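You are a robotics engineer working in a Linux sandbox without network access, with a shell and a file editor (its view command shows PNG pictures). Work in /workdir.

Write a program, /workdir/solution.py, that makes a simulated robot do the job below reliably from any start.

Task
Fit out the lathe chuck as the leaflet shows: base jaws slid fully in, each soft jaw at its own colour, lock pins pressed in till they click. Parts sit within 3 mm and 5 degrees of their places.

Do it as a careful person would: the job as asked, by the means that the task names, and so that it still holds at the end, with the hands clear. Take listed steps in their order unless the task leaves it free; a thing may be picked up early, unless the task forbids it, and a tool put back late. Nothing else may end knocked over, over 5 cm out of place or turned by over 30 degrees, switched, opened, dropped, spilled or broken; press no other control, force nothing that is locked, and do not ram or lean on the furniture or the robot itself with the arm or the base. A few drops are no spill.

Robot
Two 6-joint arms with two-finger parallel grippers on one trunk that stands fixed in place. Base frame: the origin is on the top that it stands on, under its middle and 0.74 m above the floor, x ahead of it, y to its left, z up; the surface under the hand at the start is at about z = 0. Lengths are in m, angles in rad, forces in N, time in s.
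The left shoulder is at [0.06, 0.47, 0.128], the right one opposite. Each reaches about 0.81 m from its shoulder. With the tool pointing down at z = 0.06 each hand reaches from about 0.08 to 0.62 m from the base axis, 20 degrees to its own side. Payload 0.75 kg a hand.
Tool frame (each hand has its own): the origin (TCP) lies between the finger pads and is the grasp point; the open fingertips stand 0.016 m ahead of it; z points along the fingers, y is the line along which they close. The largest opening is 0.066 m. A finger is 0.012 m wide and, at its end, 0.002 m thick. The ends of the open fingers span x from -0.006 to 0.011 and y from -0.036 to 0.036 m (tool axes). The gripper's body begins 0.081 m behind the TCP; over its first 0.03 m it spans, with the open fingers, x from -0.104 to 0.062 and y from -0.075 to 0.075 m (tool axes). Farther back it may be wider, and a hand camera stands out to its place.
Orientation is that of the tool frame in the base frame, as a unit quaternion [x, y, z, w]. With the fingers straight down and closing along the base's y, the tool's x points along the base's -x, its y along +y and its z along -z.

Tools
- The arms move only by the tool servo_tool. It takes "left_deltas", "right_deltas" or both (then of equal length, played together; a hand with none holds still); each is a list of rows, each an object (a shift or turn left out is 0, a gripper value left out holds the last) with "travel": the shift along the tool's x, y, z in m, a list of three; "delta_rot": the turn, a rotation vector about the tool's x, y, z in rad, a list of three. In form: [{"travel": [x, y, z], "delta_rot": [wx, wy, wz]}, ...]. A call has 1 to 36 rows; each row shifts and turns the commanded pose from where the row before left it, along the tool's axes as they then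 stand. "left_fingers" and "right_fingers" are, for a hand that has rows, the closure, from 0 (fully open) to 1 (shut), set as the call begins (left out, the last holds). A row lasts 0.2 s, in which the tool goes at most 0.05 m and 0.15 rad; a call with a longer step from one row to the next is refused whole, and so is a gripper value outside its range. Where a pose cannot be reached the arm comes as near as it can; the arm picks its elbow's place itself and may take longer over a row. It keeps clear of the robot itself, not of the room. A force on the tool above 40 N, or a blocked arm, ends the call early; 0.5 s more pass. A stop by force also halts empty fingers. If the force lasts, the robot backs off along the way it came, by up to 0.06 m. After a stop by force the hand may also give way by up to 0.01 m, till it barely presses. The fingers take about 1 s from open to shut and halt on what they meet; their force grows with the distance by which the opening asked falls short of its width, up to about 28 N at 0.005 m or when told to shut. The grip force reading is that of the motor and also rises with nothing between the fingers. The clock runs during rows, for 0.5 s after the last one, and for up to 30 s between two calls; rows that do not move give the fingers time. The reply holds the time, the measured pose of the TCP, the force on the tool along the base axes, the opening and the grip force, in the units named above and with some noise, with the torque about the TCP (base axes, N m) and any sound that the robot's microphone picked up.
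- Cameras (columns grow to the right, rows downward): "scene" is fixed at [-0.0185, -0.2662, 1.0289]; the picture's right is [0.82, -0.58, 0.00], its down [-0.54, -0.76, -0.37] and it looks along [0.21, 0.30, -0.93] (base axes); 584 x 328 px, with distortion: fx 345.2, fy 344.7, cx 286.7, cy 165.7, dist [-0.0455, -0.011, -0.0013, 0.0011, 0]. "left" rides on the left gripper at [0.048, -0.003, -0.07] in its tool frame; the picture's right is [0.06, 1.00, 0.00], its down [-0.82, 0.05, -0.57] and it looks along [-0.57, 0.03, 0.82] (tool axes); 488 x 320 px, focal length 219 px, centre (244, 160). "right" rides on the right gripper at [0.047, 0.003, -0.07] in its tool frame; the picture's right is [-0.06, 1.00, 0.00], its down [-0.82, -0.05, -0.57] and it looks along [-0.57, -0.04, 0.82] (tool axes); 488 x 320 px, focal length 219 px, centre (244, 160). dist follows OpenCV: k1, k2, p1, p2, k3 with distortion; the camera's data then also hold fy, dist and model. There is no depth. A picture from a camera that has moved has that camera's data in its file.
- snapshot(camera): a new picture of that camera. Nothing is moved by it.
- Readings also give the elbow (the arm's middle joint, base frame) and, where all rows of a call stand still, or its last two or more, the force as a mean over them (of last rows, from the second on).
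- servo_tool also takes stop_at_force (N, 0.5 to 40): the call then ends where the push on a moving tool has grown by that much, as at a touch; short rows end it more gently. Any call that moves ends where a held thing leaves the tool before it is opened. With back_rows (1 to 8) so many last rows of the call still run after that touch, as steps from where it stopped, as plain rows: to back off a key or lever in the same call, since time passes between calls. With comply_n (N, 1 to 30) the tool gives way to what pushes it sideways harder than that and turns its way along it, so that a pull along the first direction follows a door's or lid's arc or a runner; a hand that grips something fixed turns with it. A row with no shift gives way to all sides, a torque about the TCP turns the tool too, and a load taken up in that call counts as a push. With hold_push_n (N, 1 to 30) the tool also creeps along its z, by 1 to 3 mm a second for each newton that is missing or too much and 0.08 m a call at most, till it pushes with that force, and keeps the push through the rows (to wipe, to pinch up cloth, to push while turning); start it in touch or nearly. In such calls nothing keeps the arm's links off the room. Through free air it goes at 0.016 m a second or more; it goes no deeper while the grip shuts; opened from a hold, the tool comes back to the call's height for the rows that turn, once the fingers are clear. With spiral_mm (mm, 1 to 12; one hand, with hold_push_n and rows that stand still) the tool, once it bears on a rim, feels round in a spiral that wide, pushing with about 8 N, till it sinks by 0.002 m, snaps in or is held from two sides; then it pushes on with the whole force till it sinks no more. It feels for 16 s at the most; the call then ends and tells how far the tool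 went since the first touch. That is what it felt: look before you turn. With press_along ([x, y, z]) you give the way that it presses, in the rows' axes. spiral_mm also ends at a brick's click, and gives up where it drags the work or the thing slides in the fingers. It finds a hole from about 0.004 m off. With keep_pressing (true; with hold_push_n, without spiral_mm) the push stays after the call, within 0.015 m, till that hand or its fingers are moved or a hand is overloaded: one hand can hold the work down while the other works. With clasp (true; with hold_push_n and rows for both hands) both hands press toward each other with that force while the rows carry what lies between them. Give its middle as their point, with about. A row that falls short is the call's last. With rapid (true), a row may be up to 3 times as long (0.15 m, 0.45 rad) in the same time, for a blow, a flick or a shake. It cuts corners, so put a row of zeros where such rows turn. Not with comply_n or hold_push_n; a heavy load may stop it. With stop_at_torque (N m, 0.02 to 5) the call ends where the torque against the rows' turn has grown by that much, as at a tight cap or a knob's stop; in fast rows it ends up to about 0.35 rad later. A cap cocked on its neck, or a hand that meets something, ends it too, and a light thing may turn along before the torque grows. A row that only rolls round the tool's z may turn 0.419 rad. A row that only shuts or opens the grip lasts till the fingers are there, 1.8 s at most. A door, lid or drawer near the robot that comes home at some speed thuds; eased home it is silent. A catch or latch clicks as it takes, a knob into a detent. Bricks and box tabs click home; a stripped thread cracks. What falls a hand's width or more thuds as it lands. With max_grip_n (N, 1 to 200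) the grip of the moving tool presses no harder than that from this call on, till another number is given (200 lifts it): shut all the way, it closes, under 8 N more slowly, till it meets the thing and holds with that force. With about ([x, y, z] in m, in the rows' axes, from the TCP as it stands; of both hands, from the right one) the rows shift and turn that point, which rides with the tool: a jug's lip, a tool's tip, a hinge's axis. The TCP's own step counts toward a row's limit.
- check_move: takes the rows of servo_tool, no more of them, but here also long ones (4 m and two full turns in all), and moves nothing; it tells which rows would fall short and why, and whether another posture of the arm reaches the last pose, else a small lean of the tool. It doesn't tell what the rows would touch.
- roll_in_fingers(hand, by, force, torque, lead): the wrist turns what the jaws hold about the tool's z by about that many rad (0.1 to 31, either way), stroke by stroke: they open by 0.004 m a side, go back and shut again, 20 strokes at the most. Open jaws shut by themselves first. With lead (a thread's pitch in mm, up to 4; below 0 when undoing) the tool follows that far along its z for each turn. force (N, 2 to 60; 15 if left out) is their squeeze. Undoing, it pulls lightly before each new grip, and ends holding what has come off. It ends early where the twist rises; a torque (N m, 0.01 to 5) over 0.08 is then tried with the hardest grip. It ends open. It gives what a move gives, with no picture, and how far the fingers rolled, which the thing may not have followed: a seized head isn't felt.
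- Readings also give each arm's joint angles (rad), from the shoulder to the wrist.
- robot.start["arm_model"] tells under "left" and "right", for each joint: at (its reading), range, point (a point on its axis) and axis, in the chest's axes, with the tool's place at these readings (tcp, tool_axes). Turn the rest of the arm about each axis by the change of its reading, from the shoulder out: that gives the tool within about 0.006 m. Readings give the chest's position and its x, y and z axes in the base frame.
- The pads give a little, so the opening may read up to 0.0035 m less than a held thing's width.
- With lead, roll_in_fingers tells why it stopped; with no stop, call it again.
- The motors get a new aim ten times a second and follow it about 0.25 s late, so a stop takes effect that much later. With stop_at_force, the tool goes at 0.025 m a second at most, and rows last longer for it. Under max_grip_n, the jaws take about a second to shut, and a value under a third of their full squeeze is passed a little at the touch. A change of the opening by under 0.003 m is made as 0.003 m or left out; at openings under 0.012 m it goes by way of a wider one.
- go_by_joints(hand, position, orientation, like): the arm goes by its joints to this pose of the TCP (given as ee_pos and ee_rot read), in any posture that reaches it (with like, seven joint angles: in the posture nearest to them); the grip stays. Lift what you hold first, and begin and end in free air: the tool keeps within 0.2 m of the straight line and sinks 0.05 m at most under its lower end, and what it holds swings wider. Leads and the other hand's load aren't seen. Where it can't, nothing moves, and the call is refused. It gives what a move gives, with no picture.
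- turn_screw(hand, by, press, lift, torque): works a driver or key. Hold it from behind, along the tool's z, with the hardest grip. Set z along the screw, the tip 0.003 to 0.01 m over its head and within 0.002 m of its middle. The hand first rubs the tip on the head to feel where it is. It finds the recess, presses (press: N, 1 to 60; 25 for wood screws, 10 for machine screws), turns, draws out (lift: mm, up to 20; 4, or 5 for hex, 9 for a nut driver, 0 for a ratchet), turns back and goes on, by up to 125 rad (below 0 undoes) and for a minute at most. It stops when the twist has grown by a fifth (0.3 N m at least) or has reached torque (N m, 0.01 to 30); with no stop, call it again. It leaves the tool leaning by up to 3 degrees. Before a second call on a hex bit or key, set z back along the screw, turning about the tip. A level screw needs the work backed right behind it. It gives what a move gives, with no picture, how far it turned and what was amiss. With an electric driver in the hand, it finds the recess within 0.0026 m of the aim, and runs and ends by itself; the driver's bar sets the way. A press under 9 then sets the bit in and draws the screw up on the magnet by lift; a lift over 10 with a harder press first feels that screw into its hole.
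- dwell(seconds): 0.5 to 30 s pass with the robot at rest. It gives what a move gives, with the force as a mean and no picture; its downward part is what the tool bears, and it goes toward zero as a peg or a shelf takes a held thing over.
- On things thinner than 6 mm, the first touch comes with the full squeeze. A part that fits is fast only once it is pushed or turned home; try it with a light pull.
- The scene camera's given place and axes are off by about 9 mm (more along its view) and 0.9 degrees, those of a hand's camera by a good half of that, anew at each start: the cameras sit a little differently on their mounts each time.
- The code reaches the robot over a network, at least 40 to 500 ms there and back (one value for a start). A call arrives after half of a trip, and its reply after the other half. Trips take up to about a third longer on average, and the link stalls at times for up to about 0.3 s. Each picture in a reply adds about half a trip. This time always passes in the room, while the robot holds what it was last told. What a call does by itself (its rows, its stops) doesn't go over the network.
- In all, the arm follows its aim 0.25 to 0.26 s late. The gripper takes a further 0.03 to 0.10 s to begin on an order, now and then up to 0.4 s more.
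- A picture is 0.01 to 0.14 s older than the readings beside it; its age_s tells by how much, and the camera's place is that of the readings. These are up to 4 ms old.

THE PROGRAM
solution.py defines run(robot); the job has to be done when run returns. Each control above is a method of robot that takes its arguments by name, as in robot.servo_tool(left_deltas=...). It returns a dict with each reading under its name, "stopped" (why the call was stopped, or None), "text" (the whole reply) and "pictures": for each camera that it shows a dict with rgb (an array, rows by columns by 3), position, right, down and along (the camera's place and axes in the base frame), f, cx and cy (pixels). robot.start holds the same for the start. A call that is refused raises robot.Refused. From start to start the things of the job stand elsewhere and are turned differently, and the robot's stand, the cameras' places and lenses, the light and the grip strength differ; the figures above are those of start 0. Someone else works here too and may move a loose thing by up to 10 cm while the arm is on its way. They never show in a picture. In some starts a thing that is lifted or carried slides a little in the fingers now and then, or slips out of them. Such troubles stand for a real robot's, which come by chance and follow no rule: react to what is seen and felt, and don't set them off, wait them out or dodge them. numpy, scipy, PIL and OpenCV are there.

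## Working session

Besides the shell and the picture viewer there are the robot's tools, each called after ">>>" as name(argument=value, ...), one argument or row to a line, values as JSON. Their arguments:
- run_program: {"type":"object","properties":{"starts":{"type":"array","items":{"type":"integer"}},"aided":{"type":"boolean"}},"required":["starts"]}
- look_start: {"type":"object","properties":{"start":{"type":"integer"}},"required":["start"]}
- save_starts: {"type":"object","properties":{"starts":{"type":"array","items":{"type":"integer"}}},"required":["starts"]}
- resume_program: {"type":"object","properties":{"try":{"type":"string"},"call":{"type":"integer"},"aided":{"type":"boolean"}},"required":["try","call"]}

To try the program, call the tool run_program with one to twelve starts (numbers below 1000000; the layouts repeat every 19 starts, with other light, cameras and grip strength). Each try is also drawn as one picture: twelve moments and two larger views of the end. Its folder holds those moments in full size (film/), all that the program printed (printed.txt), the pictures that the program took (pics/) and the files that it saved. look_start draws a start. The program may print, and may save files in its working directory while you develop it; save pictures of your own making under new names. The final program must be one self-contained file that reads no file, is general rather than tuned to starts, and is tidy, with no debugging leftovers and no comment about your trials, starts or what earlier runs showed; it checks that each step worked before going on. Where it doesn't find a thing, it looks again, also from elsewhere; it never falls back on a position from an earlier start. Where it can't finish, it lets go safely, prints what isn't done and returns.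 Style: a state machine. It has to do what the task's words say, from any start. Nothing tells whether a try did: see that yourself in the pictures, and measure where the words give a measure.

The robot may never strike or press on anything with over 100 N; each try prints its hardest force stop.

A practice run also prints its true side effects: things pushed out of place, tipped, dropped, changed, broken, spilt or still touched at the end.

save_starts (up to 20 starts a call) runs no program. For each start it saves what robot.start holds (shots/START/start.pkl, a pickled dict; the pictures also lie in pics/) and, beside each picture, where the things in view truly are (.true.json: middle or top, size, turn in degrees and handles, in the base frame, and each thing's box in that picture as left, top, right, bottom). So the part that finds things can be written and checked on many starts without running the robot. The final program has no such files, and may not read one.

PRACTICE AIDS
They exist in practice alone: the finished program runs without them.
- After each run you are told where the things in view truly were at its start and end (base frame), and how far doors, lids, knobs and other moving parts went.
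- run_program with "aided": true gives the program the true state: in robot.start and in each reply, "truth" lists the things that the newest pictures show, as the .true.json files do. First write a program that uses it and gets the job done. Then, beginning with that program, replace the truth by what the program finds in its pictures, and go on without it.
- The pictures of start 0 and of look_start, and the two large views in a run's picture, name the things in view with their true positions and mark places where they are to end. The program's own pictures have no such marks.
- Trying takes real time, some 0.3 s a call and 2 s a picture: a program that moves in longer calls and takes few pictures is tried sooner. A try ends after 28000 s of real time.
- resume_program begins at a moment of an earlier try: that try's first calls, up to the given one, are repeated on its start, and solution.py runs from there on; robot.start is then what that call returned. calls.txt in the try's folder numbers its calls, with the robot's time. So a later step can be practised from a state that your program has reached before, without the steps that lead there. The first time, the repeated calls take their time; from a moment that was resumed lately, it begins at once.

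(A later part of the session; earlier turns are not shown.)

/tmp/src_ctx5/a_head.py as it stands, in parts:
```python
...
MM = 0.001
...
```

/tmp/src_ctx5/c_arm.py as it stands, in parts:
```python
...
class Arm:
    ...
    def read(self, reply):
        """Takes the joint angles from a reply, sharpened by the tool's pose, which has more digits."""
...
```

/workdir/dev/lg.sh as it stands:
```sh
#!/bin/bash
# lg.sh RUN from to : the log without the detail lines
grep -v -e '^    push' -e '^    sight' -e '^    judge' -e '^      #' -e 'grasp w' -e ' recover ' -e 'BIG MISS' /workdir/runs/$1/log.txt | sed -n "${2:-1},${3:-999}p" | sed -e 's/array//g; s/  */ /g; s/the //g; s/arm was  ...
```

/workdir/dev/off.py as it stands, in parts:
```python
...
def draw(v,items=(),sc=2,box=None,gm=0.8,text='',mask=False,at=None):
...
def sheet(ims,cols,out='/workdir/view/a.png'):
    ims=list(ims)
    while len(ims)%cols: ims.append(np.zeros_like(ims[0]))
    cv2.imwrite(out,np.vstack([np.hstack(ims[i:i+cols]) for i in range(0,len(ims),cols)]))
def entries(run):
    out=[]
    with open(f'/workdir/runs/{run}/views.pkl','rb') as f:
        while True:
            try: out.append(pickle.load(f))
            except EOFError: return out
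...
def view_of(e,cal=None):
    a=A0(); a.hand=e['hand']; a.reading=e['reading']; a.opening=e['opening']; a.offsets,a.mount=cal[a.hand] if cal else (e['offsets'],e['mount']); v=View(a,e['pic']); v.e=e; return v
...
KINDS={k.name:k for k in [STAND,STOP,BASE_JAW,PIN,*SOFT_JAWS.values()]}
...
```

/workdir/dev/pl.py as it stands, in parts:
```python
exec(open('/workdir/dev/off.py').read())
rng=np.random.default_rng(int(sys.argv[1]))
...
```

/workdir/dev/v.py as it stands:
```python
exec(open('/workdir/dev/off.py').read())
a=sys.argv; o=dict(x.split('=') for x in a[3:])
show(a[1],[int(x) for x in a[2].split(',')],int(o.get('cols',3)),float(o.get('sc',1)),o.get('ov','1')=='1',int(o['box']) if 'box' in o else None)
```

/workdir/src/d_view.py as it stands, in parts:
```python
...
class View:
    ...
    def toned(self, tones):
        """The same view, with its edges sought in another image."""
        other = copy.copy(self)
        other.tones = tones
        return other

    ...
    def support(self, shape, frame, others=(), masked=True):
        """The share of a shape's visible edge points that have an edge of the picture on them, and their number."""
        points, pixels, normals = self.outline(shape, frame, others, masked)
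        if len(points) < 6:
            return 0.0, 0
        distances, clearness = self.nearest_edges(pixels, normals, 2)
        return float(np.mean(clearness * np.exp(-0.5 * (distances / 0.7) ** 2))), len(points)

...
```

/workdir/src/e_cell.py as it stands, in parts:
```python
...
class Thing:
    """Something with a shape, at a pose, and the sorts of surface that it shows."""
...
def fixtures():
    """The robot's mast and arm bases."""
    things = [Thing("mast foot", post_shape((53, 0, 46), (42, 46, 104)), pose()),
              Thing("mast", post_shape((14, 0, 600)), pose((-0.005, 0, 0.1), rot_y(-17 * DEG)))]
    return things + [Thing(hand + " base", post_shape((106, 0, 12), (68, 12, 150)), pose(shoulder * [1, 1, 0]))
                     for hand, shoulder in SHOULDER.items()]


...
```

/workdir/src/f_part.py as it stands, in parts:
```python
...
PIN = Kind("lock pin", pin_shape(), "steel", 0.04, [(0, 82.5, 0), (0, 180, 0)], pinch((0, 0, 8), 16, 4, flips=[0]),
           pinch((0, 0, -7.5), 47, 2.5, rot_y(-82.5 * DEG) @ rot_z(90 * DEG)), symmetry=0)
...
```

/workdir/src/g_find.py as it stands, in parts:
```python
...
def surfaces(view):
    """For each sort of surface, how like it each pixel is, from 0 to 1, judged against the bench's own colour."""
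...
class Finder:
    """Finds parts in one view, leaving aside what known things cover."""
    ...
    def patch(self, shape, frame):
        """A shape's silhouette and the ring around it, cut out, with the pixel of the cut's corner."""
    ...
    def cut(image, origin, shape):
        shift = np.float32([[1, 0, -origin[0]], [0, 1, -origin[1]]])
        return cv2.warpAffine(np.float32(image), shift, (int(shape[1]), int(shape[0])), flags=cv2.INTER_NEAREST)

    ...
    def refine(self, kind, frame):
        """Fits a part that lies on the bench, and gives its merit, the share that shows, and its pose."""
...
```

>>> run_program(
  starts=[35,36,37,38,39,40,41,42,43,44,45,46],
)

```text
start 35: the program ran to its end; ended at 978 s after 398 calls; force stops 0; side effects: none; picture: runs/022_start35/film.png
truly, at the start (base frame, m): brass work stop middle [0.452, 0.232, 0.022], turned 79.0 degrees; base jaw middle [0.176, 0.31, 0.02], turned -165.0 degrees; red soft jaw middle [0.439, -0.061, 0.012], turned -165.0 degrees; base jaw middle [0.344, 0.163, 0.02], turned 47.0 degrees; blue soft jaw middle [0.368, -0.157, 0.012], turned 19.0 degrees; base jaw middle [0.317, 0.314, 0.02], turned 107.0 degrees; green soft jaw middle [0.172, -0.072, 0.012], turned 100.0 degrees; lock pin middle [0.178, -0.299, 0.007], turned 101.0 degrees; lock pin middle [0.312, -0.25, 0.007], turned 67.0 degrees; lock pin middle [0.349, -0.356, 0.032], turned -96.0 degrees; black pin stand middle [0.304, -0.351, 0.02], turned -96.0 degrees; leaflet middle [0.623, 0.079, 0.133], turned -82.0 degrees
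truly, at the end (base frame, m): brass work stop middle [0.295, 0.001, 0.076], turned 23.0 degrees; base jaw middle [0.322, -0.047, 0.074], turned -60.0 degrees; red soft jaw middle [0.243, 0.0, 0.092], turned -180.0 degrees; base jaw middle [0.241, 0.0, 0.074], turned -180.0 degrees; blue soft jaw middle [0.321, -0.045, 0.092], turned -60.0 degrees; base jaw middle [0.323, 0.048, 0.074], turned 60.0 degrees; green soft jaw middle [0.322, 0.046, 0.092], turned 60.0 degrees; lock pin middle [0.243, 0.0, 0.097], turned -165.0 degrees; lock pin middle [0.321, -0.045, 0.097], turned 179.0 degrees; lock pin middle [0.322, 0.046, 0.097], turned 60.0 degrees; black pin stand middle [0.303, -0.351, 0.02], turned -96.0 degrees; safety goggles middle [0.67, -0.5, 0.037], turned -102.0 degrees
++++++++++ search [177 insert: base jaw at green is blocked] [322 insert: lock pin at blue is blocked] push_home

start 36: the program ran to its end; ended at 898 s after 410 calls; force stops 0; side effects: none; picture: runs/022_start36/film.png
truly, at the start (base frame, m): brass work stop middle [0.283, 0.338, 0.022], turned 102.0 degrees; base jaw middle [0.122, 0.168, 0.02], turned 12.0 degrees; red soft jaw middle [0.321, -0.128, 0.012], turned -78.0 degrees; base jaw middle [0.442, 0.307, 0.02], turned 127.0 degrees; blue soft jaw middle [0.378, -0.056, 0.012], turned 9.0 degrees; base jaw middle [0.446, 0.156, 0.02], turned -43.0 degrees; green soft jaw middle [0.139, -0.048, 0.012], turned -9.0 degrees; lock pin middle [0.281, -0.281, 0.007], turned -78.0 degrees; lock pin middle [0.202, -0.175, 0.007], turned -121.0 degrees; lock pin middle [0.416, -0.125, 0.007], turned 33.0 degrees; black pin stand middle [0.163, -0.209, 0.02], turned -105.0 degrees; leaflet middle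 [0.623, 0.076, 0.133], turned -88.0 degrees
truly, at the end (base frame, m): brass work stop middle [0.295, 0.1, 0.076], turned -18.0 degrees; base jaw middle [0.322, 0.053, 0.074], turned -60.0 degrees; red soft jaw middle [0.243, 0.1, 0.092], turned 180.0 degrees; base jaw middle [0.241, 0.1, 0.074], turned -180.0 degrees; blue soft jaw middle [0.321, 0.055, 0.092], turned -60.0 degrees; base jaw middle [0.323, 0.148, 0.074], turned 60.0 degrees; green soft jaw middle [0.322, 0.146, 0.092], turned 60.0 degrees; lock pin middle [0.243, 0.1, 0.097], turned -135.0 degrees; lock pin middle [0.322, 0.146, 0.097], turned -115.0 degrees; lock pin middle [0.321, 0.055, 0.097], turned -145.0 degrees; black pin stand middle [0.163, -0.209, 0.02], turned -105.0 degrees; safety goggles middle [0.67, -0.4, 0.037], turned -102.0 degrees
++++++++++ search search [159 approach: base jaw is not where it was] search push_home [315 approach: lock pin is not where it was] search [329 bring: right row 6 (right hand): DROP search

start 37: the program ran to its end; ended at 1158 s after 507 calls; force stops 0; side effects: none; picture: runs/022_start37/film.png
truly, at the start (base frame, m): brass work stop middle [0.224, 0.272, 0.022], turned -4.0 degrees; base jaw middle [0.198, 0.196, 0.02], turned -177.0 degrees; red soft jaw middle [0.233, -0.128, 0.012], turned -96.0 degrees; base jaw middle [0.311, 0.266, 0.02], turned -77.0 degrees; blue soft jaw middle [0.362, -0.159, 0.012], turned 92.0 degrees; base jaw middle [0.39, 0.196, 0.02], turned -167.0 degrees; green soft jaw middle [0.116, -0.158, 0.012], turned -13.0 degrees; lock pin middle [0.178, -0.285, 0.007], turned 102.0 degrees; lock pin middle [0.312, -0.35, 0.007], turned -125.0 degrees; lock pin middle [0.381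, -0.224, 0.007], turned 92.0 degrees; leaflet middle [0.553, -0.047, 0.133], turned -85.0 degrees; black pin stand middle [0.254, -0.263, 0.02], turned -82.0 degrees; safety goggles middle [0.62, -0.45, 0.037], turned -102.0 degrees
truly, at the end (base frame, m): brass work stop middle [0.245, 0.05, 0.076], turned -126.0 degrees; base jaw middle [0.191, 0.05, 0.074], turned -180.0 degrees; red soft jaw middle [0.193, 0.05, 0.092], turned 180.0 degrees; blue soft jaw middle [0.271, 0.005, 0.092], turned -60.0 degrees; base jaw middle [0.272, 0.003, 0.074], turned -60.0 degrees; green soft jaw middle [0.271, 0.095, 0.092], turned 60.0 degrees; lock pin middle [0.193, 0.05, 0.097], turned -24.0 degrees; lock pin middle [0.271, 0.005, 0.097], turned -72.0 degrees; lock pin middle [0.271, 0.095, 0.097], turned -160.0 degrees; black pin stand middle [0.254, -0.263, 0.02], turned -82.0 degrees; safety goggles middle [0.62, -0.45, 0.037], turned -102.0 degrees; oil can middle [0.62, 0.551, 0.093], turned -70.0 degrees
++++++++++ [70 approach: work stop is not where it was] search [200 bring: right row 4 (right hand): DROP search relay search relay [324 insert: lock pin at blue is blocked] relay relay [436 bring: right row 10 (right hand): DROP search

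start 38: the program ran to its end; ended at 802 s after 372 calls; force stops 0; side effects: none; picture: runs/022_start38/film.png
truly, at the start (base frame, m): brass work stop middle [0.271, 0.352, 0.022], turned -129.0 degrees; base jaw middle [0.102, 0.142, 0.02], turned -148.0 degrees; red soft jaw middle [0.222, -0.232, 0.012], turned -92.0 degrees; base jaw middle [0.285, 0.251, 0.02], turned -29.0 degrees; blue soft jaw middle [0.39, -0.081, 0.012], turned -85.0 degrees; base jaw middle [0.381, 0.039, 0.02], turned 127.0 degrees; green soft jaw middle [0.115, -0.141, 0.012], turned -3.0 degrees; lock pin middle [0.108, -0.31, 0.007], turned -164.0 degrees; lock pin middle [0.242, -0.399, 0.007], turned 159.0 degrees; lock pin middle [0.301, -0.365, 0.007], turned -71.0 degrees; black pin stand middle [0.255, -0.305, 0.02], turned -90.0 degrees; oil can middle [0.62, 0.5, 0.093], turned -70.0 degrees; safety goggles middle [0.62, -0.5, 0.037], turned -102.0 degrees; leaflet middle [0.552, 0.076, 0.133], turned -91.0 degrees
truly, at the end (base frame, m): brass work stop middle [0.245, 0.0, 0.076], turned -41.0 degrees; base jaw middle [0.273, -0.048, 0.074], turned -60.0 degrees; red soft jaw middle [0.193, 0.0, 0.092], turned 180.0 degrees; base jaw middle [0.191, 0.0, 0.074], turned 180.0 degrees; blue soft jaw middle [0.272, -0.046, 0.092], turned -60.0 degrees; base jaw middle [0.272, 0.047, 0.074], turned 60.0 degrees; green soft jaw middle [0.271, 0.045, 0.092], turned 60.0 degrees; lock pin middle [0.193, 0.0, 0.097], turned -148.0 degrees; lock pin middle [0.272, -0.046, 0.097], turned 170.0 degrees; lock pin middle [0.271, 0.045, 0.097], turned -72.0 degrees; black pin stand middle [0.255, -0.305, 0.02], turned -90.0 degrees; safety goggles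 middle [0.62, -0.5, 0.037], turned -102.0 degrees; oil can middle [0.62, 0.5, 0.093], turned -70.0 degrees
++++++++++ search [92 insert: work stop is blocked] relay

start 39: the program ran to its end; ended at 936 s after 403 calls; force stops 0; side effects: none; picture: runs/022_start39/film.png
truly, at the start (base frame, m): brass work stop middle [0.433, 0.312, 0.022], turned 58.0 degrees; base jaw middle [0.17, 0.153, 0.02], turned -114.0 degrees; red soft jaw middle [0.146, -0.119, 0.012], turned -157.0 degrees; base jaw middle [0.315, 0.156, 0.02], turned 35.0 degrees; blue soft jaw middle [0.274, -0.14, 0.012], turned -108.0 degrees; base jaw middle [0.402, 0.075, 0.02], turned -53.0 degrees; green soft jaw middle [0.025, -0.142, 0.012], turned -178.0 degrees; lock pin middle [0.116, -0.294, 0.007], turned 27.0 degrees; lock pin middle [0.197, -0.227, 0.007], turned -166.0 degrees; lock pin middle [0.413, -0.281, 0.007], turned -113.0 degrees; black pin stand middle [0.36, -0.314, 0.02], turned -85.0 degrees; leaflet middle [0.587, 0.039, 0.133], turned -99.0 degrees; safety goggles middle [0.62, -0.5, 0.037], turned -102.0 degrees
truly, at the end (base frame, m): brass work stop middle [0.245, 0.0, 0.076], turned 19.0 degrees; base jaw middle [0.19, 0.0, 0.074], turned -180.0 degrees; red soft jaw middle [0.192, -0.001, 0.092], turned 180.0 degrees; base jaw middle [0.272, -0.047, 0.074], turned -60.0 degrees; blue soft jaw middle [0.271, -0.045, 0.092], turned -60.0 degrees; base jaw middle [0.272, 0.047, 0.074], turned 60.0 degrees; green soft jaw middle [0.271, 0.045, 0.092], turned 60.0 degrees; lock pin middle [0.271, 0.045, 0.097], turned -40.0 degrees; lock pin middle [0.271, -0.045, 0.097], turned -179.0 degrees; lock pin middle [0.192, 0.0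, 0.097], turned -57.0 degrees; black pin stand middle [0.36, -0.314, 0.02], turned -85.0 degrees; safety goggles middle [0.62, -0.5, 0.037], turned -102.0 degrees; oil can middle [0.62, 0.5, 0.093], turned -70.0 degrees
++++++++++ search [233 insert: blue soft jaw is blocked] push_home relay nudge search

start 40: the program ran to its end; ended at 802 s after 361 calls; force stops 0; side effects: none; picture: runs/022_start40/film.png
truly, at the start (base frame, m): brass work stop middle [0.264, 0.446, 0.022], turned -5.0 degrees; base jaw middle [0.134, 0.228, 0.02], turned -52.0 degrees; red soft jaw middle [0.296, -0.091, 0.012], turned 47.0 degrees; base jaw middle [0.299, 0.271, 0.02], turned -4.0 degrees; blue soft jaw middle [0.429, -0.202, 0.012], turned -165.0 degrees; base jaw middle [0.366, 0.202, 0.02], turned 20.0 degrees; green soft jaw middle [0.137, -0.035, 0.012], turned -33.0 degrees; lock pin middle [0.214, -0.255, 0.007], turned -55.0 degrees; lock pin middle [0.283, -0.215, 0.007], turned -135.0 degrees; lock pin middle [0.411, -0.28, 0.007], turned 136.0 degrees; black pin stand middle [0.305, -0.255, 0.02], turned -90.0 degrees; leaflet middle [0.6, 0.155, 0.133], turned -95.0 degrees
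truly, at the end (base frame, m): brass work stop middle [0.295, 0.05, 0.076], turned 62.0 degrees; base jaw middle [0.323, 0.098, 0.074], turned 60.0 degrees; red soft jaw middle [0.243, 0.051, 0.092], turned -180.0 degrees; base jaw middle [0.241, 0.05, 0.074], turned -180.0 degrees; blue soft jaw middle [0.321, 0.005, 0.092], turned -60.0 degrees; base jaw middle [0.322, 0.003, 0.074], turned -60.0 degrees; green soft jaw middle [0.322, 0.097, 0.092], turned 60.0 degrees; lock pin middle [0.322, 0.097, 0.097], turned -144.0 degrees; lock pin middle [0.321, 0.005, 0.097], turned -48.0 degrees; lock pin middle [0.243, 0.051, 0.097], turned -49.0 degrees; black pin stand middle [0.305, -0.255, 0.02], turned -90.0 degrees; safety goggles middle [0.67, -0.45, 0.037], turned -102.0 degrees
++++++++++ search relay

start 41: the program ran to its end; ended at 940 s after 428 calls; force stops 0; side effects: none; picture: runs/022_start41/film.png
truly, at the start (base frame, m): brass work stop middle [0.221, 0.381, 0.022], turned -52.0 degrees; base jaw middle [0.074, 0.115, 0.02], turned -157.0 degrees; red soft jaw middle [0.267, -0.209, 0.012], turned -77.0 degrees; base jaw middle [0.095, 0.237, 0.02], turned 84.0 degrees; blue soft jaw middle [0.36, -0.133, 0.012], turned -62.0 degrees; base jaw middle [0.385, 0.276, 0.02], turned 157.0 degrees; green soft jaw middle [0.114, -0.117, 0.012], turned 141.0 degrees; lock pin middle [0.156, -0.26, 0.007], turned 112.0 degrees; lock pin middle [0.207, -0.241, 0.007], turned 41.0 degrees; lock pin middle [0.275, -0.271, 0.007], turned -131.0 degrees; black pin stand middle [0.255, -0.305, 0.02], turned -90.0 degrees; leaflet middle [0.531, -0.062, 0.133], turned -99.0 degrees; safety goggles middle [0.62, -0.5, 0.037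], turned -102.0 degrees
truly, at the end (base frame, m): brass work stop middle [0.245, 0.0, 0.076], turned 45.0 degrees; base jaw middle [0.273, -0.048, 0.074], turned -60.0 degrees; red soft jaw middle [0.193, -0.001, 0.092], turned 180.0 degrees; base jaw middle [0.273, 0.049, 0.074], turned 60.0 degrees; blue soft jaw middle [0.272, -0.046, 0.092], turned -60.0 degrees; base jaw middle [0.191, 0.0, 0.074], turned -180.0 degrees; green soft jaw middle [0.272, 0.047, 0.092], turned 60.0 degrees; lock pin middle [0.271, -0.046, 0.097], turned -66.0 degrees; lock pin middle [0.272, 0.047, 0.097], turned -175.0 degrees; lock pin middle [0.193, 0.0, 0.097], turned -154.0 degrees; black pin stand middle [0.255, -0.305, 0.02], turned -90.0 degrees; safety goggles middle [0.62, -0.5, 0.037], turned -102.0 degrees
++++++++++ [216 insert: red soft jaw is blocked] relay relay [341 insert: lock pin at blue is blocked] relay relay

start 42: the program ran to its end; ended at 961 s after 407 calls; force stops 0; side effects: none; picture: runs/022_start42/film.png
truly, at the start (base frame, m): brass work stop middle [0.321, 0.255, 0.022], turned 13.0 degrees; base jaw middle [0.032, 0.235, 0.02], turned 100.0 degrees; red soft jaw middle [0.282, -0.104, 0.012], turned 83.0 degrees; base jaw middle [0.133, 0.208, 0.02], turned -131.0 degrees; blue soft jaw middle [0.323, -0.185, 0.012], turned -36.0 degrees; base jaw middle [0.232, 0.274, 0.02], turned -49.0 degrees; green soft jaw middle [0.027, -0.128, 0.012], turned 139.0 degrees; lock pin middle [0.146, -0.312, 0.007], turned -69.0 degrees; lock pin middle [0.225, -0.339, 0.007], turned -114.0 degrees; lock pin middle [0.317, -0.296, 0.007], turned -57.0 degrees; leaflet middle [0.524, -0.023, 0.133], turned -75.0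 degrees; black pin stand middle [0.205, -0.255, 0.02], turned -90.0 degrees; safety goggles middle [0.57, -0.45, 0.037], turned -102.0 degrees
truly, at the end (base frame, m): brass work stop middle [0.195, 0.05, 0.076], turned -67.0 degrees; base jaw middle [0.141, 0.05, 0.074], turned -180.0 degrees; red soft jaw middle [0.143, 0.05, 0.092], turned 180.0 degrees; base jaw middle [0.222, 0.003, 0.074], turned -60.0 degrees; blue soft jaw middle [0.221, 0.005, 0.092], turned -60.0 degrees; base jaw middle [0.222, 0.097, 0.074], turned 60.0 degrees; green soft jaw middle [0.221, 0.095, 0.092], turned 60.0 degrees; lock pin middle [0.143, 0.05, 0.097], turned -28.0 degrees; lock pin middle [0.221, 0.005, 0.097], turned -33.0 degrees; lock pin middle [0.221, 0.096, 0.097], turned -139.0 degrees; black pin stand middle [0.205, -0.255, 0.02], turned -90.0 degrees; safety goggles middle [0.57, -0.45, 0.037], turned -102.0 degrees; oil can middle [0.57, 0.551, 0.093], turned -70.0 degrees
++++++++++ [300 insert: lock pin at blue is blocked] [311 insert: lock pin at blue is blocked] push_home relay

start 43: the program ran to its end; ended at 1250 s after 594 calls; force stops 0; side effects: none; picture: runs/022_start43/film.png
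truly, at the start (base frame, m): brass work stop middle [0.318, 0.255, 0.022], turned -29.0 degrees; base jaw middle [0.193, 0.178, 0.02], turned 146.0 degrees; red soft jaw middle [0.268, -0.204, 0.012], turned -53.0 degrees; base jaw middle [0.343, 0.112, 0.02], turned -43.0 degrees; blue soft jaw middle [0.428, -0.294, 0.012], turned 78.0 degrees; base jaw middle [0.397, 0.248, 0.02], turned 145.0 degrees; green soft jaw middle [0.063, -0.171, 0.012], turned -99.0 degrees; lock pin middle [0.176, -0.305, 0.007], turned 112.0 degrees; lock pin middle [0.238, -0.388, 0.032], turned -78.0 degrees; lock pin middle [0.311, -0.354, 0.007], turned -126.0 degrees; black pin stand middle [0.238, -0.388, 0.02], turned -78.0 degrees; oil can middle [0.67, 0.45, 0.093], turned -70.0 degrees; safety goggles middle [0.67, -0.55, 0.037], turned -102.0 degrees
truly, at the end (base frame, m): brass work stop middle [0.295, -0.05, 0.076], turned -143.0 degrees; base jaw middle [0.322, -0.097, 0.074], turned -60.0 degrees; red soft jaw middle [0.242, -0.05, 0.092], turned -180.0 degrees; base jaw middle [0.24, -0.05, 0.074], turned -180.0 degrees; blue soft jaw middle [0.321, -0.095, 0.092], turned -60.0 degrees; base jaw middle [0.322, -0.003, 0.074], turned 60.0 degrees; green soft jaw middle [0.321, -0.005, 0.092], turned 60.0 degrees; lock pin middle [0.321, -0.095, 0.097], turned -59.0 degrees; lock pin middle [0.321, -0.005, 0.097], turned -165.0 degrees; black pin stand middle [0.238, -0.388, 0.02], turned -78.0 degrees; safety goggles middle [0.67, -0.55, 0.037], turned -102.0 degrees
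solution.py:1227: RuntimeWarning: divide by zero encountered in divide
  if 0.25 < area / self.patch(kind.shape, pose(place) @ kind.rests[0])[0].sum() < 3:
++++++++++ [76 grasp: left row 6 (left hand): DROP search relay [122 grasp: left row 6 (left hand): DROP search relay relay [195 grasp: left row 7 (left hand): DROP search relay relay [362 grasp: right row 6 (right hand): DROP search relay search relay [480 insert: lock pin at green is blocked] [564 insert: lock pin at blue is blocked]

start 44: the program ran to its end; ended at 811 s after 394 calls; force stops 0; side effects: none; picture: runs/022_start44/film.png
truly, at the start (base frame, m): brass work stop middle [0.376, 0.285, 0.022], turned 144.0 degrees; base jaw middle [0.148, 0.133, 0.02], turned -106.0 degrees; red soft jaw middle [0.35, -0.087, 0.012], turned -98.0 degrees; base jaw middle [0.297, 0.235, 0.02], turned -134.0 degrees; blue soft jaw middle [0.383, -0.222, 0.012], turned -3.0 degrees; base jaw middle [0.406, 0.162, 0.02], turned 72.0 degrees; green soft jaw middle [0.193, -0.049, 0.012], turned 146.0 degrees; lock pin middle [0.217, -0.304, 0.007], turned 149.0 degrees; lock pin middle [0.202, -0.236, 0.032], turned -92.0 degrees; lock pin middle [0.409, -0.27, 0.007], turned 67.0 degrees; black pin stand middle [0.202, -0.236, 0.02], turned -92.0 degrees; leaflet middle [0.599, 0.004, 0.133], turned -87.0 degrees
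truly, at the end (base frame, m): brass work stop middle [0.295, 0.051, 0.076], turned -83.0 degrees; base jaw middle [0.323, 0.099, 0.074], turned 60.0 degrees; red soft jaw middle [0.242, 0.05, 0.092], turned 180.0 degrees; base jaw middle [0.322, 0.003, 0.074], turned -60.0 degrees; blue soft jaw middle [0.321, 0.005, 0.092], turned -60.0 degrees; base jaw middle [0.24, 0.05, 0.074], turned -180.0 degrees; green soft jaw middle [0.322, 0.097, 0.092], turned 60.0 degrees; lock pin middle [0.242, 0.05, 0.097], turned -58.0 degrees; lock pin middle [0.322, 0.097, 0.097], turned 165.0 degrees; lock pin middle [0.321, 0.005, 0.097], turned -176.0 degrees; black pin stand middle [0.202, -0.237, 0.02], turned -91.0 degrees; safety goggles middle [0.67, -0.45, 0.037], turned -102.0 degrees
++++++++++ search [182 insert: red soft jaw is blocked] [191 insert: red soft jaw is blocked] [202 insert: red soft jaw is blocked] [320 insert: lock pin at red is blocked] relay

start 45: the program ran to its end; ended at 1305 s after 472 calls; force stops 0; side effects: none; picture: runs/022_start45/film.png
truly, at the start (base frame, m): brass work stop middle [0.103, 0.32, 0.022], turned 37.0 degrees; base jaw middle [0.058, 0.134, 0.02], turned 37.0 degrees; red soft jaw middle [0.196, -0.19, 0.012], turned 15.0 degrees; base jaw middle [0.193, 0.264, 0.02], turned 141.0 degrees; blue soft jaw middle [0.319, -0.096, 0.012], turned 96.0 degrees; base jaw middle [0.288, 0.268, 0.02], turned 31.0 degrees; green soft jaw middle [0.169, -0.09, 0.012], turned 173.0 degrees; lock pin middle [0.17, -0.311, 0.007], turned 25.0 degrees; lock pin middle [0.206, -0.347, 0.007], turned 111.0 degrees; lock pin middle [0.33, -0.254, 0.007], turned -92.0 degrees; black pin stand middle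 [0.205, -0.255, 0.02], turned -90.0 degrees; leaflet middle [0.543, 0.059, 0.133], turned -107.0 degrees; safety goggles middle [0.57, -0.45, 0.037], turned -102.0 degrees
truly, at the end (base frame, m): brass work stop middle [0.195, 0.05, 0.076], turned 138.0 degrees; base jaw middle [0.222, 0.003, 0.074], turned -60.0 degrees; red soft jaw middle [0.143, 0.05, 0.092], turned 180.0 degrees; blue soft jaw middle [0.221, 0.005, 0.092], turned -60.0 degrees; base jaw middle [0.141, 0.05, 0.074], turned 180.0 degrees; green soft jaw middle [0.221, 0.095, 0.092], turned 60.0 degrees; lock pin middle [0.221, 0.095, 0.097], turned 132.0 degrees; lock pin middle [0.221, 0.005, 0.097], turned -52.0 degrees; lock pin middle [0.143, 0.05, 0.097], turned -32.0 degrees; black pin stand middle [0.205, -0.255, 0.02], turned -90.0 degrees; safety goggles middle [0.57, -0.45, 0.037], turned -102.0 degrees; oil can middle [0.57, 0.55, 0.093], turned -70.0 degrees
++++++++++ [75 grasp: left row 7 (left hand): DROP search [224 grasp: right row 6 (right hand): DROP search relay relay [323 grasp: right row 6 (right hand): DROP search [346 bring: right row 9 (right hand): DROP search relay [421 grasp: right row 7 (right hand): DROP search

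start 46: the program ran to its end; ended at 1444 s after 592 calls; force stops 0; side effects: none; picture: runs/022_start46/film.png
truly, at the start (base frame, m): brass work stop middle [0.203, 0.293, 0.022], turned -64.0 degrees; base jaw middle [0.083, 0.102, 0.02], turned -100.0 degrees; red soft jaw middle [0.209, -0.224, 0.012], turned -156.0 degrees; base jaw middle [0.296, 0.211, 0.02], turned 100.0 degrees; blue soft jaw middle [0.411, -0.191, 0.012], turned -169.0 degrees; base jaw middle [0.397, 0.113, 0.02], turned 124.0 degrees; green soft jaw middle [0.336, -0.18, 0.012], turned -92.0 degrees; lock pin middle [0.226, -0.356, 0.007], turned 112.0 degrees; lock pin middle [0.273, -0.338, 0.007], turned -135.0 degrees; lock pin middle [0.413, -0.337, 0.007], turned 66.0 degrees; black pin stand middle [0.305, -0.305, 0.02], turned -90.0 degrees; leaflet middle [0.626, 0.018, 0.133], turned -94.0 degrees; safety goggles middle [0.67, -0.5, 0.037], turned -102.0 degrees
truly, at the end (base frame, m): brass work stop middle [0.295, 0.0, 0.076], turned 172.0 degrees; base jaw middle [0.322, -0.047, 0.074], turned -60.0 degrees; red soft jaw middle [0.243, 0.0, 0.092], turned -180.0 degrees; base jaw middle [0.241, 0.0, 0.074], turned -180.0 degrees; blue soft jaw middle [0.322, -0.045, 0.092], turned -60.0 degrees; base jaw middle [0.322, 0.048, 0.074], turned 60.0 degrees; green soft jaw middle [0.321, 0.046, 0.092], turned 60.0 degrees; lock pin middle [0.321, -0.045, 0.097], turned -64.0 degrees; lock pin middle [0.321, 0.046, 0.097], turned -131.0 degrees; lock pin middle [0.243, 0.0, 0.097], turned -176.0 degrees; black pin stand middle [0.305, -0.305, 0.02], turned -90.0 degrees; safety goggles middle [0.67, -0.5, 0.037], turned -102.0 degrees
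++++++++++ search search relay relay [348 approach: lock pin is not where it was] search search relay [368 approach: lock pin is not where it was] search search nudge [475 nudge: lock pin is not where it was] search nudge [494 nudge: lock pin is not where it was] search nudge [513 nudge: lock pin is not where it was] search nudge search
```

```bash
cd /workdir; ls runs/022_start41 | grep -v state; ls runs/022_start41/pics | tail -4; ls runs/022_start41/film; grep -n -e 'judge' -e 'inspect' runs/022_start41/log.txt | grep -e green -e inspect | cut -c1-140
```

```text
calls.txt
film
film.png
log.txt
moves.pkl
pics
printed.txt
solution.py
views.pkl
474_right.json
474_right.png
476_right.json
476_right.png
00_0s.png
01_30s.png
02_82s.png
03_112s.png
04_151s.png
05_220s.png
06_284s.png
07_396s.png
08_491s.png
09_625s.png
10_856s.png
11_940s.png
40:    judge 44 the base jaw at green True [ 0.2  0.3 -0.3] True
43:    judge 46 the base jaw at green False  True
45:    judge 47 the base jaw at green False  True
49:    judge 48 the green soft jaw True [-0.3  0.3 -0.5] True
83:    judge 63 the green soft jaw True [-0.5 -0.2 -0.6] True
85:    judge 64 the green soft jaw True [-0.2 -0.3 -0.6] True
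90:    judge 65 the lock pin at green True [ 0.9  0.8 17.8] False
96:    judge 66 the lock pin at green True [-0.  0.  0.] True
146:425 v87 t=933 inspect the lock pin at red | lock pin
149:    judge 87 the green soft jaw True [ 1.4  0.3 -0.4] True
152:    judge 87 the lock pin at green True [1.4 0.  0. ] True
```

```bash
cd /workdir; dev/lg.sh 022_start46 1 400 | tail -48
```

```text
310 v72 t=687 lock pin at red: right cost 7.4 3.1+4.1 pitch -38>45
334 v76 t=728 press lock pin at red | lock pin
346 v77 t=752 lock pin at green RELAY: right cost 14.2 5.3+1.3 pitch -15>-15
348 v78 t=764 SETBACK in approach lock pin is not where it was
348 v78 t=764 search lock pin at green | lock pin
358 v83 t=781 search lock pin at green | lock pin
362 v85 t=790 look_closely lock pin at green | lock pin
366 v87 t=802 lock pin at green RELAY: right cost 22.5 9.8+5.2 pitch 45>45
368 v88 t=811 SETBACK in approach lock pin is not where it was
368 v88 t=811 search lock pin at green | lock pin
 locate lock pin [88, 89, 90] [ 277.1 -338.3 15. ] 60.0 -> None
 locate lock pin [92, 93, 94] [ 277.6 -338.1 15. ] 40.0 -> None
 locate lock pin [96, 97, 98] [ 188.7 -695.5 15. ] 40.0 -> None
 locate lock pin [100, 101, 102] [ 278.1 -339.6 15. ] 40.0 -> None
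402 v105 t=904 search lock pin at green | lock pin
 locate lock pin [106, 107, 108] [ 277.8 -337.9 15. ] 40.0 -> None
 locate lock pin [114, 115, 116] [62.3 21. 15. ] 40.0 -> None
 locate lock pin [122, 123, 124] [ 13.3 -713.2 15. ] 40.0 -> None
 locate lock pin [128, 129, 130] [ 277.8 -340.5 15. ] 40.0 -> (([ 284.5, -339.1, 8. ]), 'up', ([-1. , 0.1, 0.1]))
 locate lock pin [128, 129, 130, 131, 132, 133] [ 277.2 -337.3 7.2] 15.0 -> (([ 284.9, -339.5, 8.1]), 'up', ([ 0.8, -0.6, 0.2]))
468 v134 t=1088 look_closely lock pin at green | lock pin
472 v136 t=1106 nudge lock pin at green | lock pin
475 v138 t=1115 SETBACK in nudge lock pin is not where it was
475 v138 t=1115 search lock pin at green | lock pin
 locate lock pin [138, 139, 140] [ 277.2 -338.6 15. ] 60.0 -> (([ 284.4, -340.7, 10.9]), 'up', ([ 1. , -0. , 0.2]))
 locate lock pin [138, 139, 140, 141, 142, 143] [ 277.2 -339. 9.2] 15.0 -> (([ 284.5, -340.3, 8.7]), 'up', ([ 1. , -0. , 0.2]))
487 v144 t=1148 look_closely lock pin at green | lock pin
491 v146 t=1162 nudge lock pin at green | lock pin
494 v148 t=1174 SETBACK in nudge lock pin is not where it was
494 v148 t=1174 search lock pin at green | lock pin
 locate lock pin [148, 149, 150] [ 277.7 -338.1 15. ] 60.0 -> (([ 284.7, -341.1, 9.5]), 'up', ([1. , 0. , 0.3]))
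 locate lock pin [148, 149, 150, 151, 152, 153] [ 277.7 -339.2 7.3] 15.0 -> (([ 284. , -341.2, 9.8]), 'up', ([1. , 0.2, 0.2]))
506 v154 t=1206 look_closely lock pin at green | lock pin
510 v156 t=1221 nudge lock pin at green | lock pin
513 v158 t=1235 SETBACK in nudge lock pin is not where it was
513 v158 t=1235 search lock pin at green | lock pin
 locate lock pin [158, 159, 160] [ 277.6 -338.4 15. ] 60.0 -> None
 locate lock pin [162, 163, 164] [ 282.7 -341.1 15. ] 40.0 -> (([ 284.8, -341. , 8.8]), 'up', ([ 0.9, -0.3, 0.3]))
 locate lock pin [162, 163, 164, 165, 166, 167] [ 277.7 -339. 6.9] 15.0 -> (([ 284.9, -339.7, 8. ]), 'up', ([ 0.8, -0.6, 0.2]))
534 v168 t=1292 look_closely lock pin at green | lock pin
538 v170 t=1306 nudge lock pin at green | lock pin
548 v172 t=1336 search lock pin at green | lock pin
 locate lock pin [172, 173, 174] [ 266.1 -348.5 15. ] 60.0 -> (([ 263.9, -344.9, 7.4]), 'up', ([ 1. , -0.2, 0. ]))
 locate lock pin [172, 173, 174, 175, 176, 177] [ 257.3 -341.1 7.1] 15.0 -> (([ 264.1, -344.9, 7.2]), 'up', ([ 1. , -0.2, 0.1]))
560 v178 t=1369 lock pin at green: right cost 9.6 4.4+5.1 pitch -30>53
580 v182 t=1411 press lock pin at green | lock pin
589 v183 t=1436 inspect lock pin at green | lock pin
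591 v184 t=1439 finish lock pin at green | lock pin
```

```bash
cd /workdir; python3 dev/v.py 022_start46 77,85,86,88,89,90,136,137,140 cols=3; echo done
```

```text
done
```

View /workdir/view/a.png

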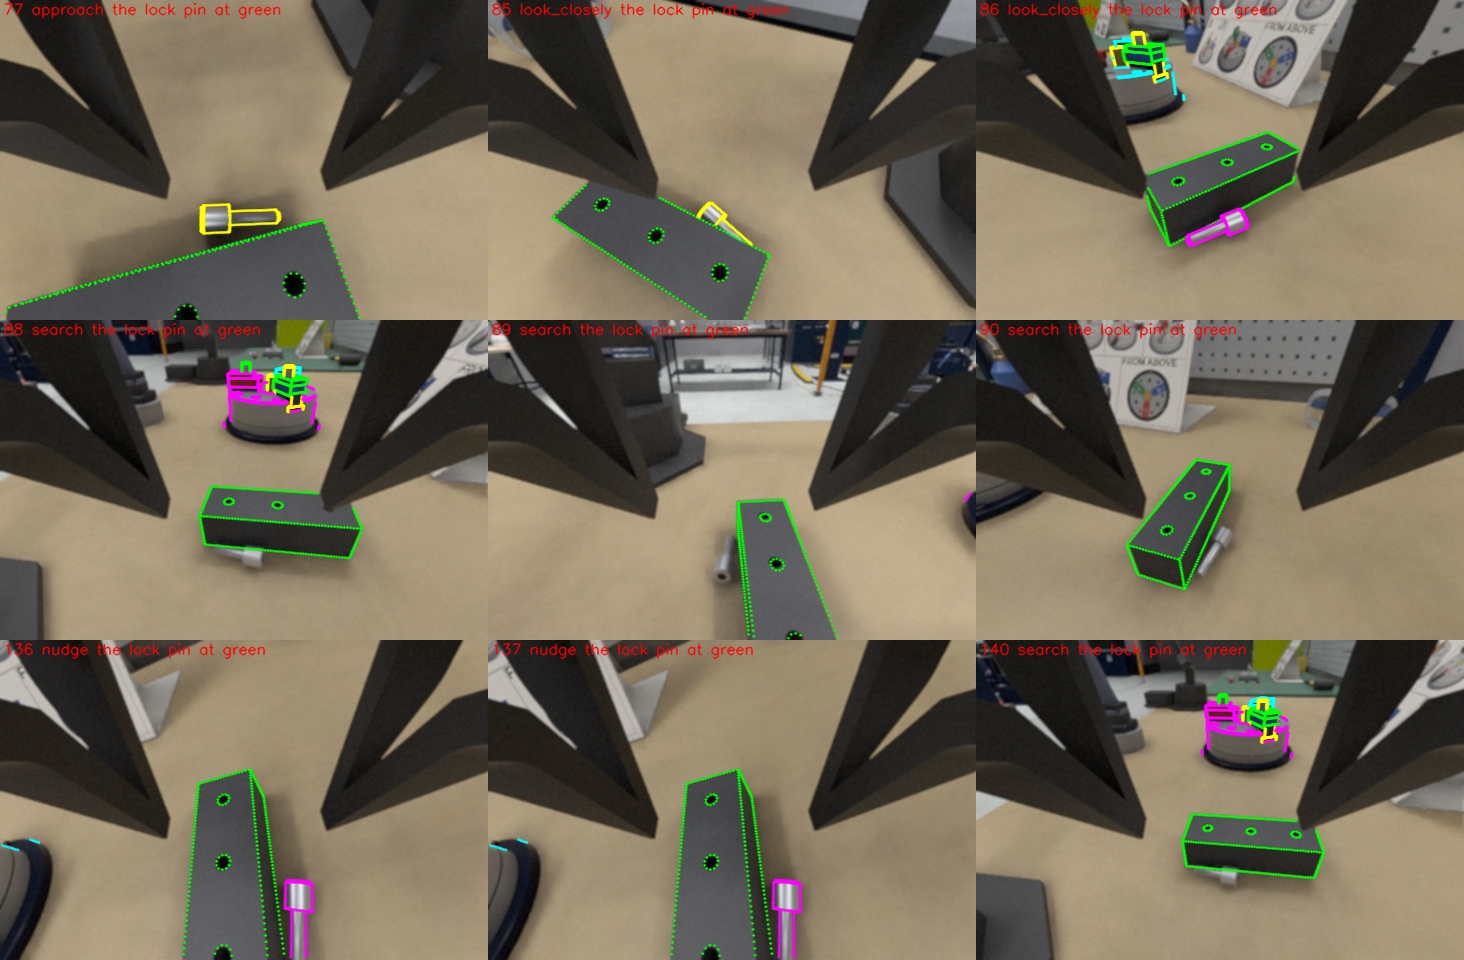

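```bash
cd /workdir; cat > /tmp/n.py <<'E'
exec(open('/workdir/dev/off.py').read())
E=entries('022_start46'); ims=[]
for i in (77,85,86,87,137,147,157):
    e=E[i]; v=view_of(e)
    th=[Thing(p[0],KINDS[p[0]].shape,p[1]) for p in e['parts'] if p[1] is not None]
    pin=[t for t,p in zip(th,[p for p in e['parts'] if p[1] is not None]) if p[0]=='lock pin' and not p[2] and p[1][1,3]<-0.3 and abs(p[1][0,3]-0.28)<0.03][0]
    F=Finder(v,[t for t in th if t is not pin]+fixtures())
    s=F.refine(PIN,pin.pose)
    inside,ring,origin=F.patch(PIN.shape,s.pose)
    free,like,bench=(F.cut(im,origin,inside.shape) for im in (F.free,F.surfaces['steel'],F.surfaces['bench']))
    vv=v.toned(F.surfaces['unshiny'])
    print(i,'merit %.2f share %.2f'%s[:2],'filled %.2f bare %.2f'%((inside*free*like).sum()/(inside*free).sum(),(ring*free*bench).sum()/(ring*free).sum()),'supp',vv.support(PIN.shape,s.pose,F.known),v.support(PIN.shape,s.pose,F.known),(s.pose-pin.pose)[:3,3]/MM)
    if i in(77,87,137):
        ims+=[draw(v,[(PIN.shape,s.pose)],1)]+[cv2.cvtColor(np.uint8(F.surfaces[k]*255),cv2.COLOR_GRAY2BGR)[::-1,::-1] for k in('steel','bench')]
sheet(ims,3)
E
python3 /tmp/n.py
```

```text
77 merit 0.43 share 1.00 filled 0.57 bare 0.57 supp (0.5847716613602313, 248) (0.5717629109205666, 248) [-0.63  1.46  0.17]Traceback (most recent call last):
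  File "/tmp/n.py", line 7, in <module>
    F=Finder(v,[t for t in th if t is not pin]+fixtures())
                                               ~~~~~~~~^^
  File "/workdir/src/e_cell.py", line 38, in fixtures
    things = [Thing("mast foot", post_shape((53, 0, 46), (42, 46, 104)), pose()),
                                 ~~~~~~~~~~^^^^^^^^^^^^^^^^^^^^^^^^^^^^
  File "/workdir/src/b_shape.py", line 210, in post_shape
    shape.rod(0, 0, radius, low, high)
    ~~~~~~~~~^^^^^^^^^^^^^^^^^^^^^^^^^
  File "/workdir/src/b_shape.py", line 55, in rod
    self.solid(ring(x, y, radius), low, high)
               ~~~~^^^^^^^^^^^^^^
TypeError: 'numpy.ndarray' object is not callable
```

View /workdir/view/a.png

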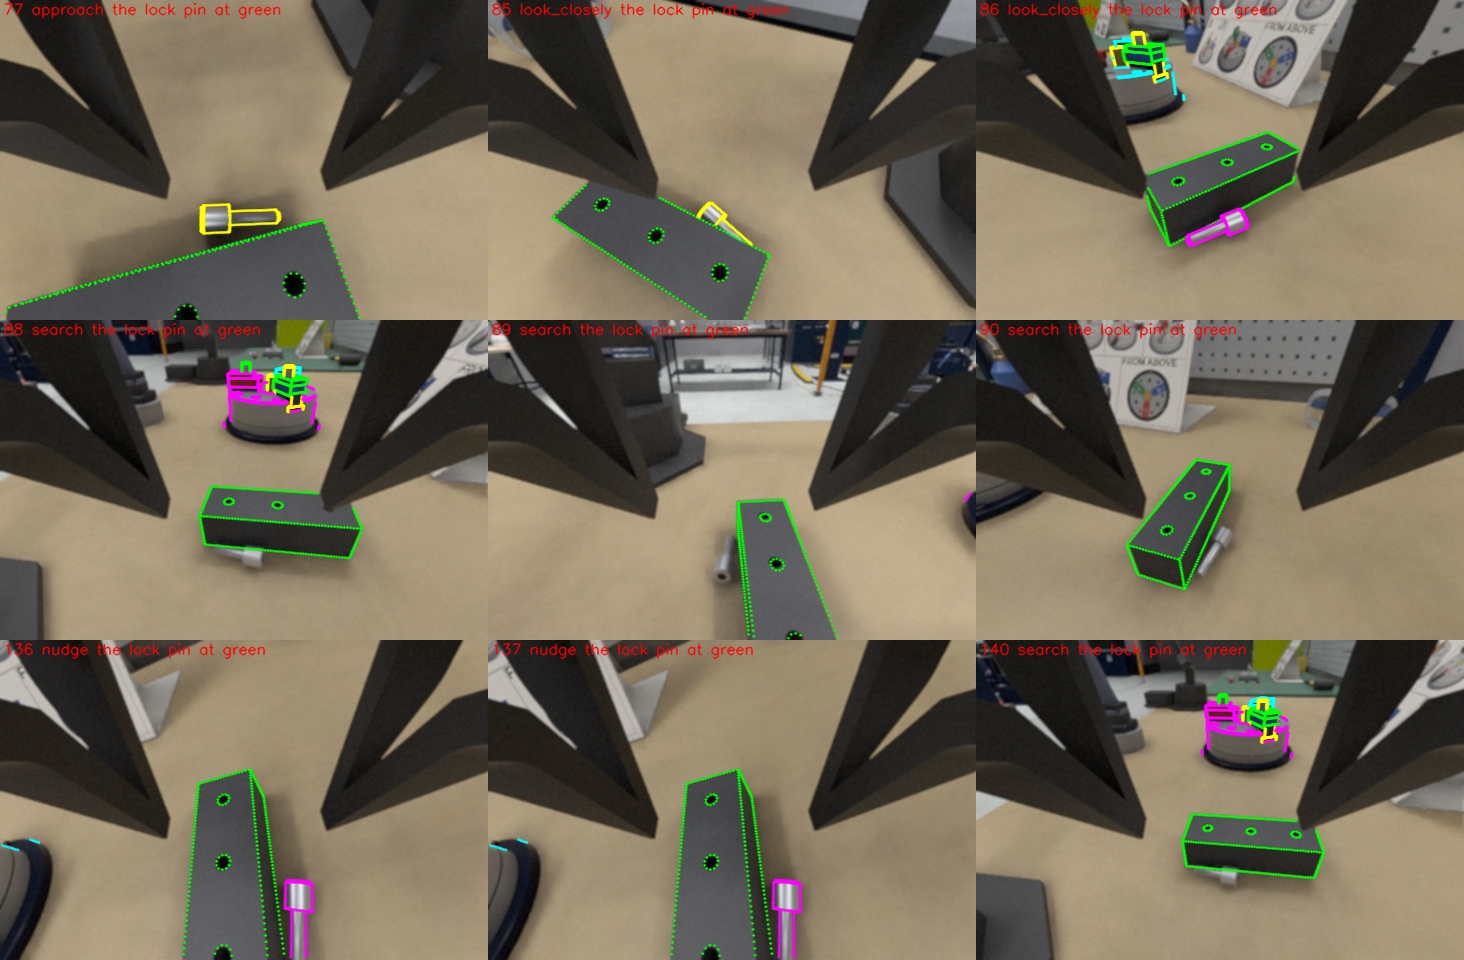

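```bash
cd /workdir; sed -i 's/inside,ring,origin/inside,rg,origin/; s/(ring\*free/(rg*free/g' /tmp/n.py; python3 /tmp/n.py
```

```text
77 merit 0.43 share 1.00 filled 0.57 bare 0.57 supp (0.5847716613602313, 248) (0.5717629109205666, 248) [-0.63  1.46  0.17]
85 merit 0.75 share 0.59 filled 0.89 bare 0.95 supp (0.602284347075739, 118) (0.3573898940449785, 118) [ 0.15 -0.36 -0.33]
86 merit 0.67 share 0.76 filled 0.89 bare 0.91 supp (0.46822347705460515, 217) (0.6474959614737803, 217) [-0.25  0.28  0.73]
87 merit 0.19 share 0.21 filled 0.03 bare 0.11 supp (0.481806944703345, 213) (0.5832842972295162, 213) [-0.31  0.3   0.34]
137 merit 0.49 share 0.86 filled 0.79 bare 0.57 supp (0.5475221284695685, 157) (0.6327887660944951, 157) [-0.38  0.79 -0.15]
147 merit 0.50 share 0.82 filled 0.80 bare 0.60 supp (0.5351604909935079, 154) (0.5978643382996223, 154) [-0.82  0.34  0.18]
157 merit 0.47 share 0.83 filled 0.79 bare 0.60 supp (0.4710418968987178, 154) (0.6003198103581373, 154) [-1.02  0.65  0.19]
```

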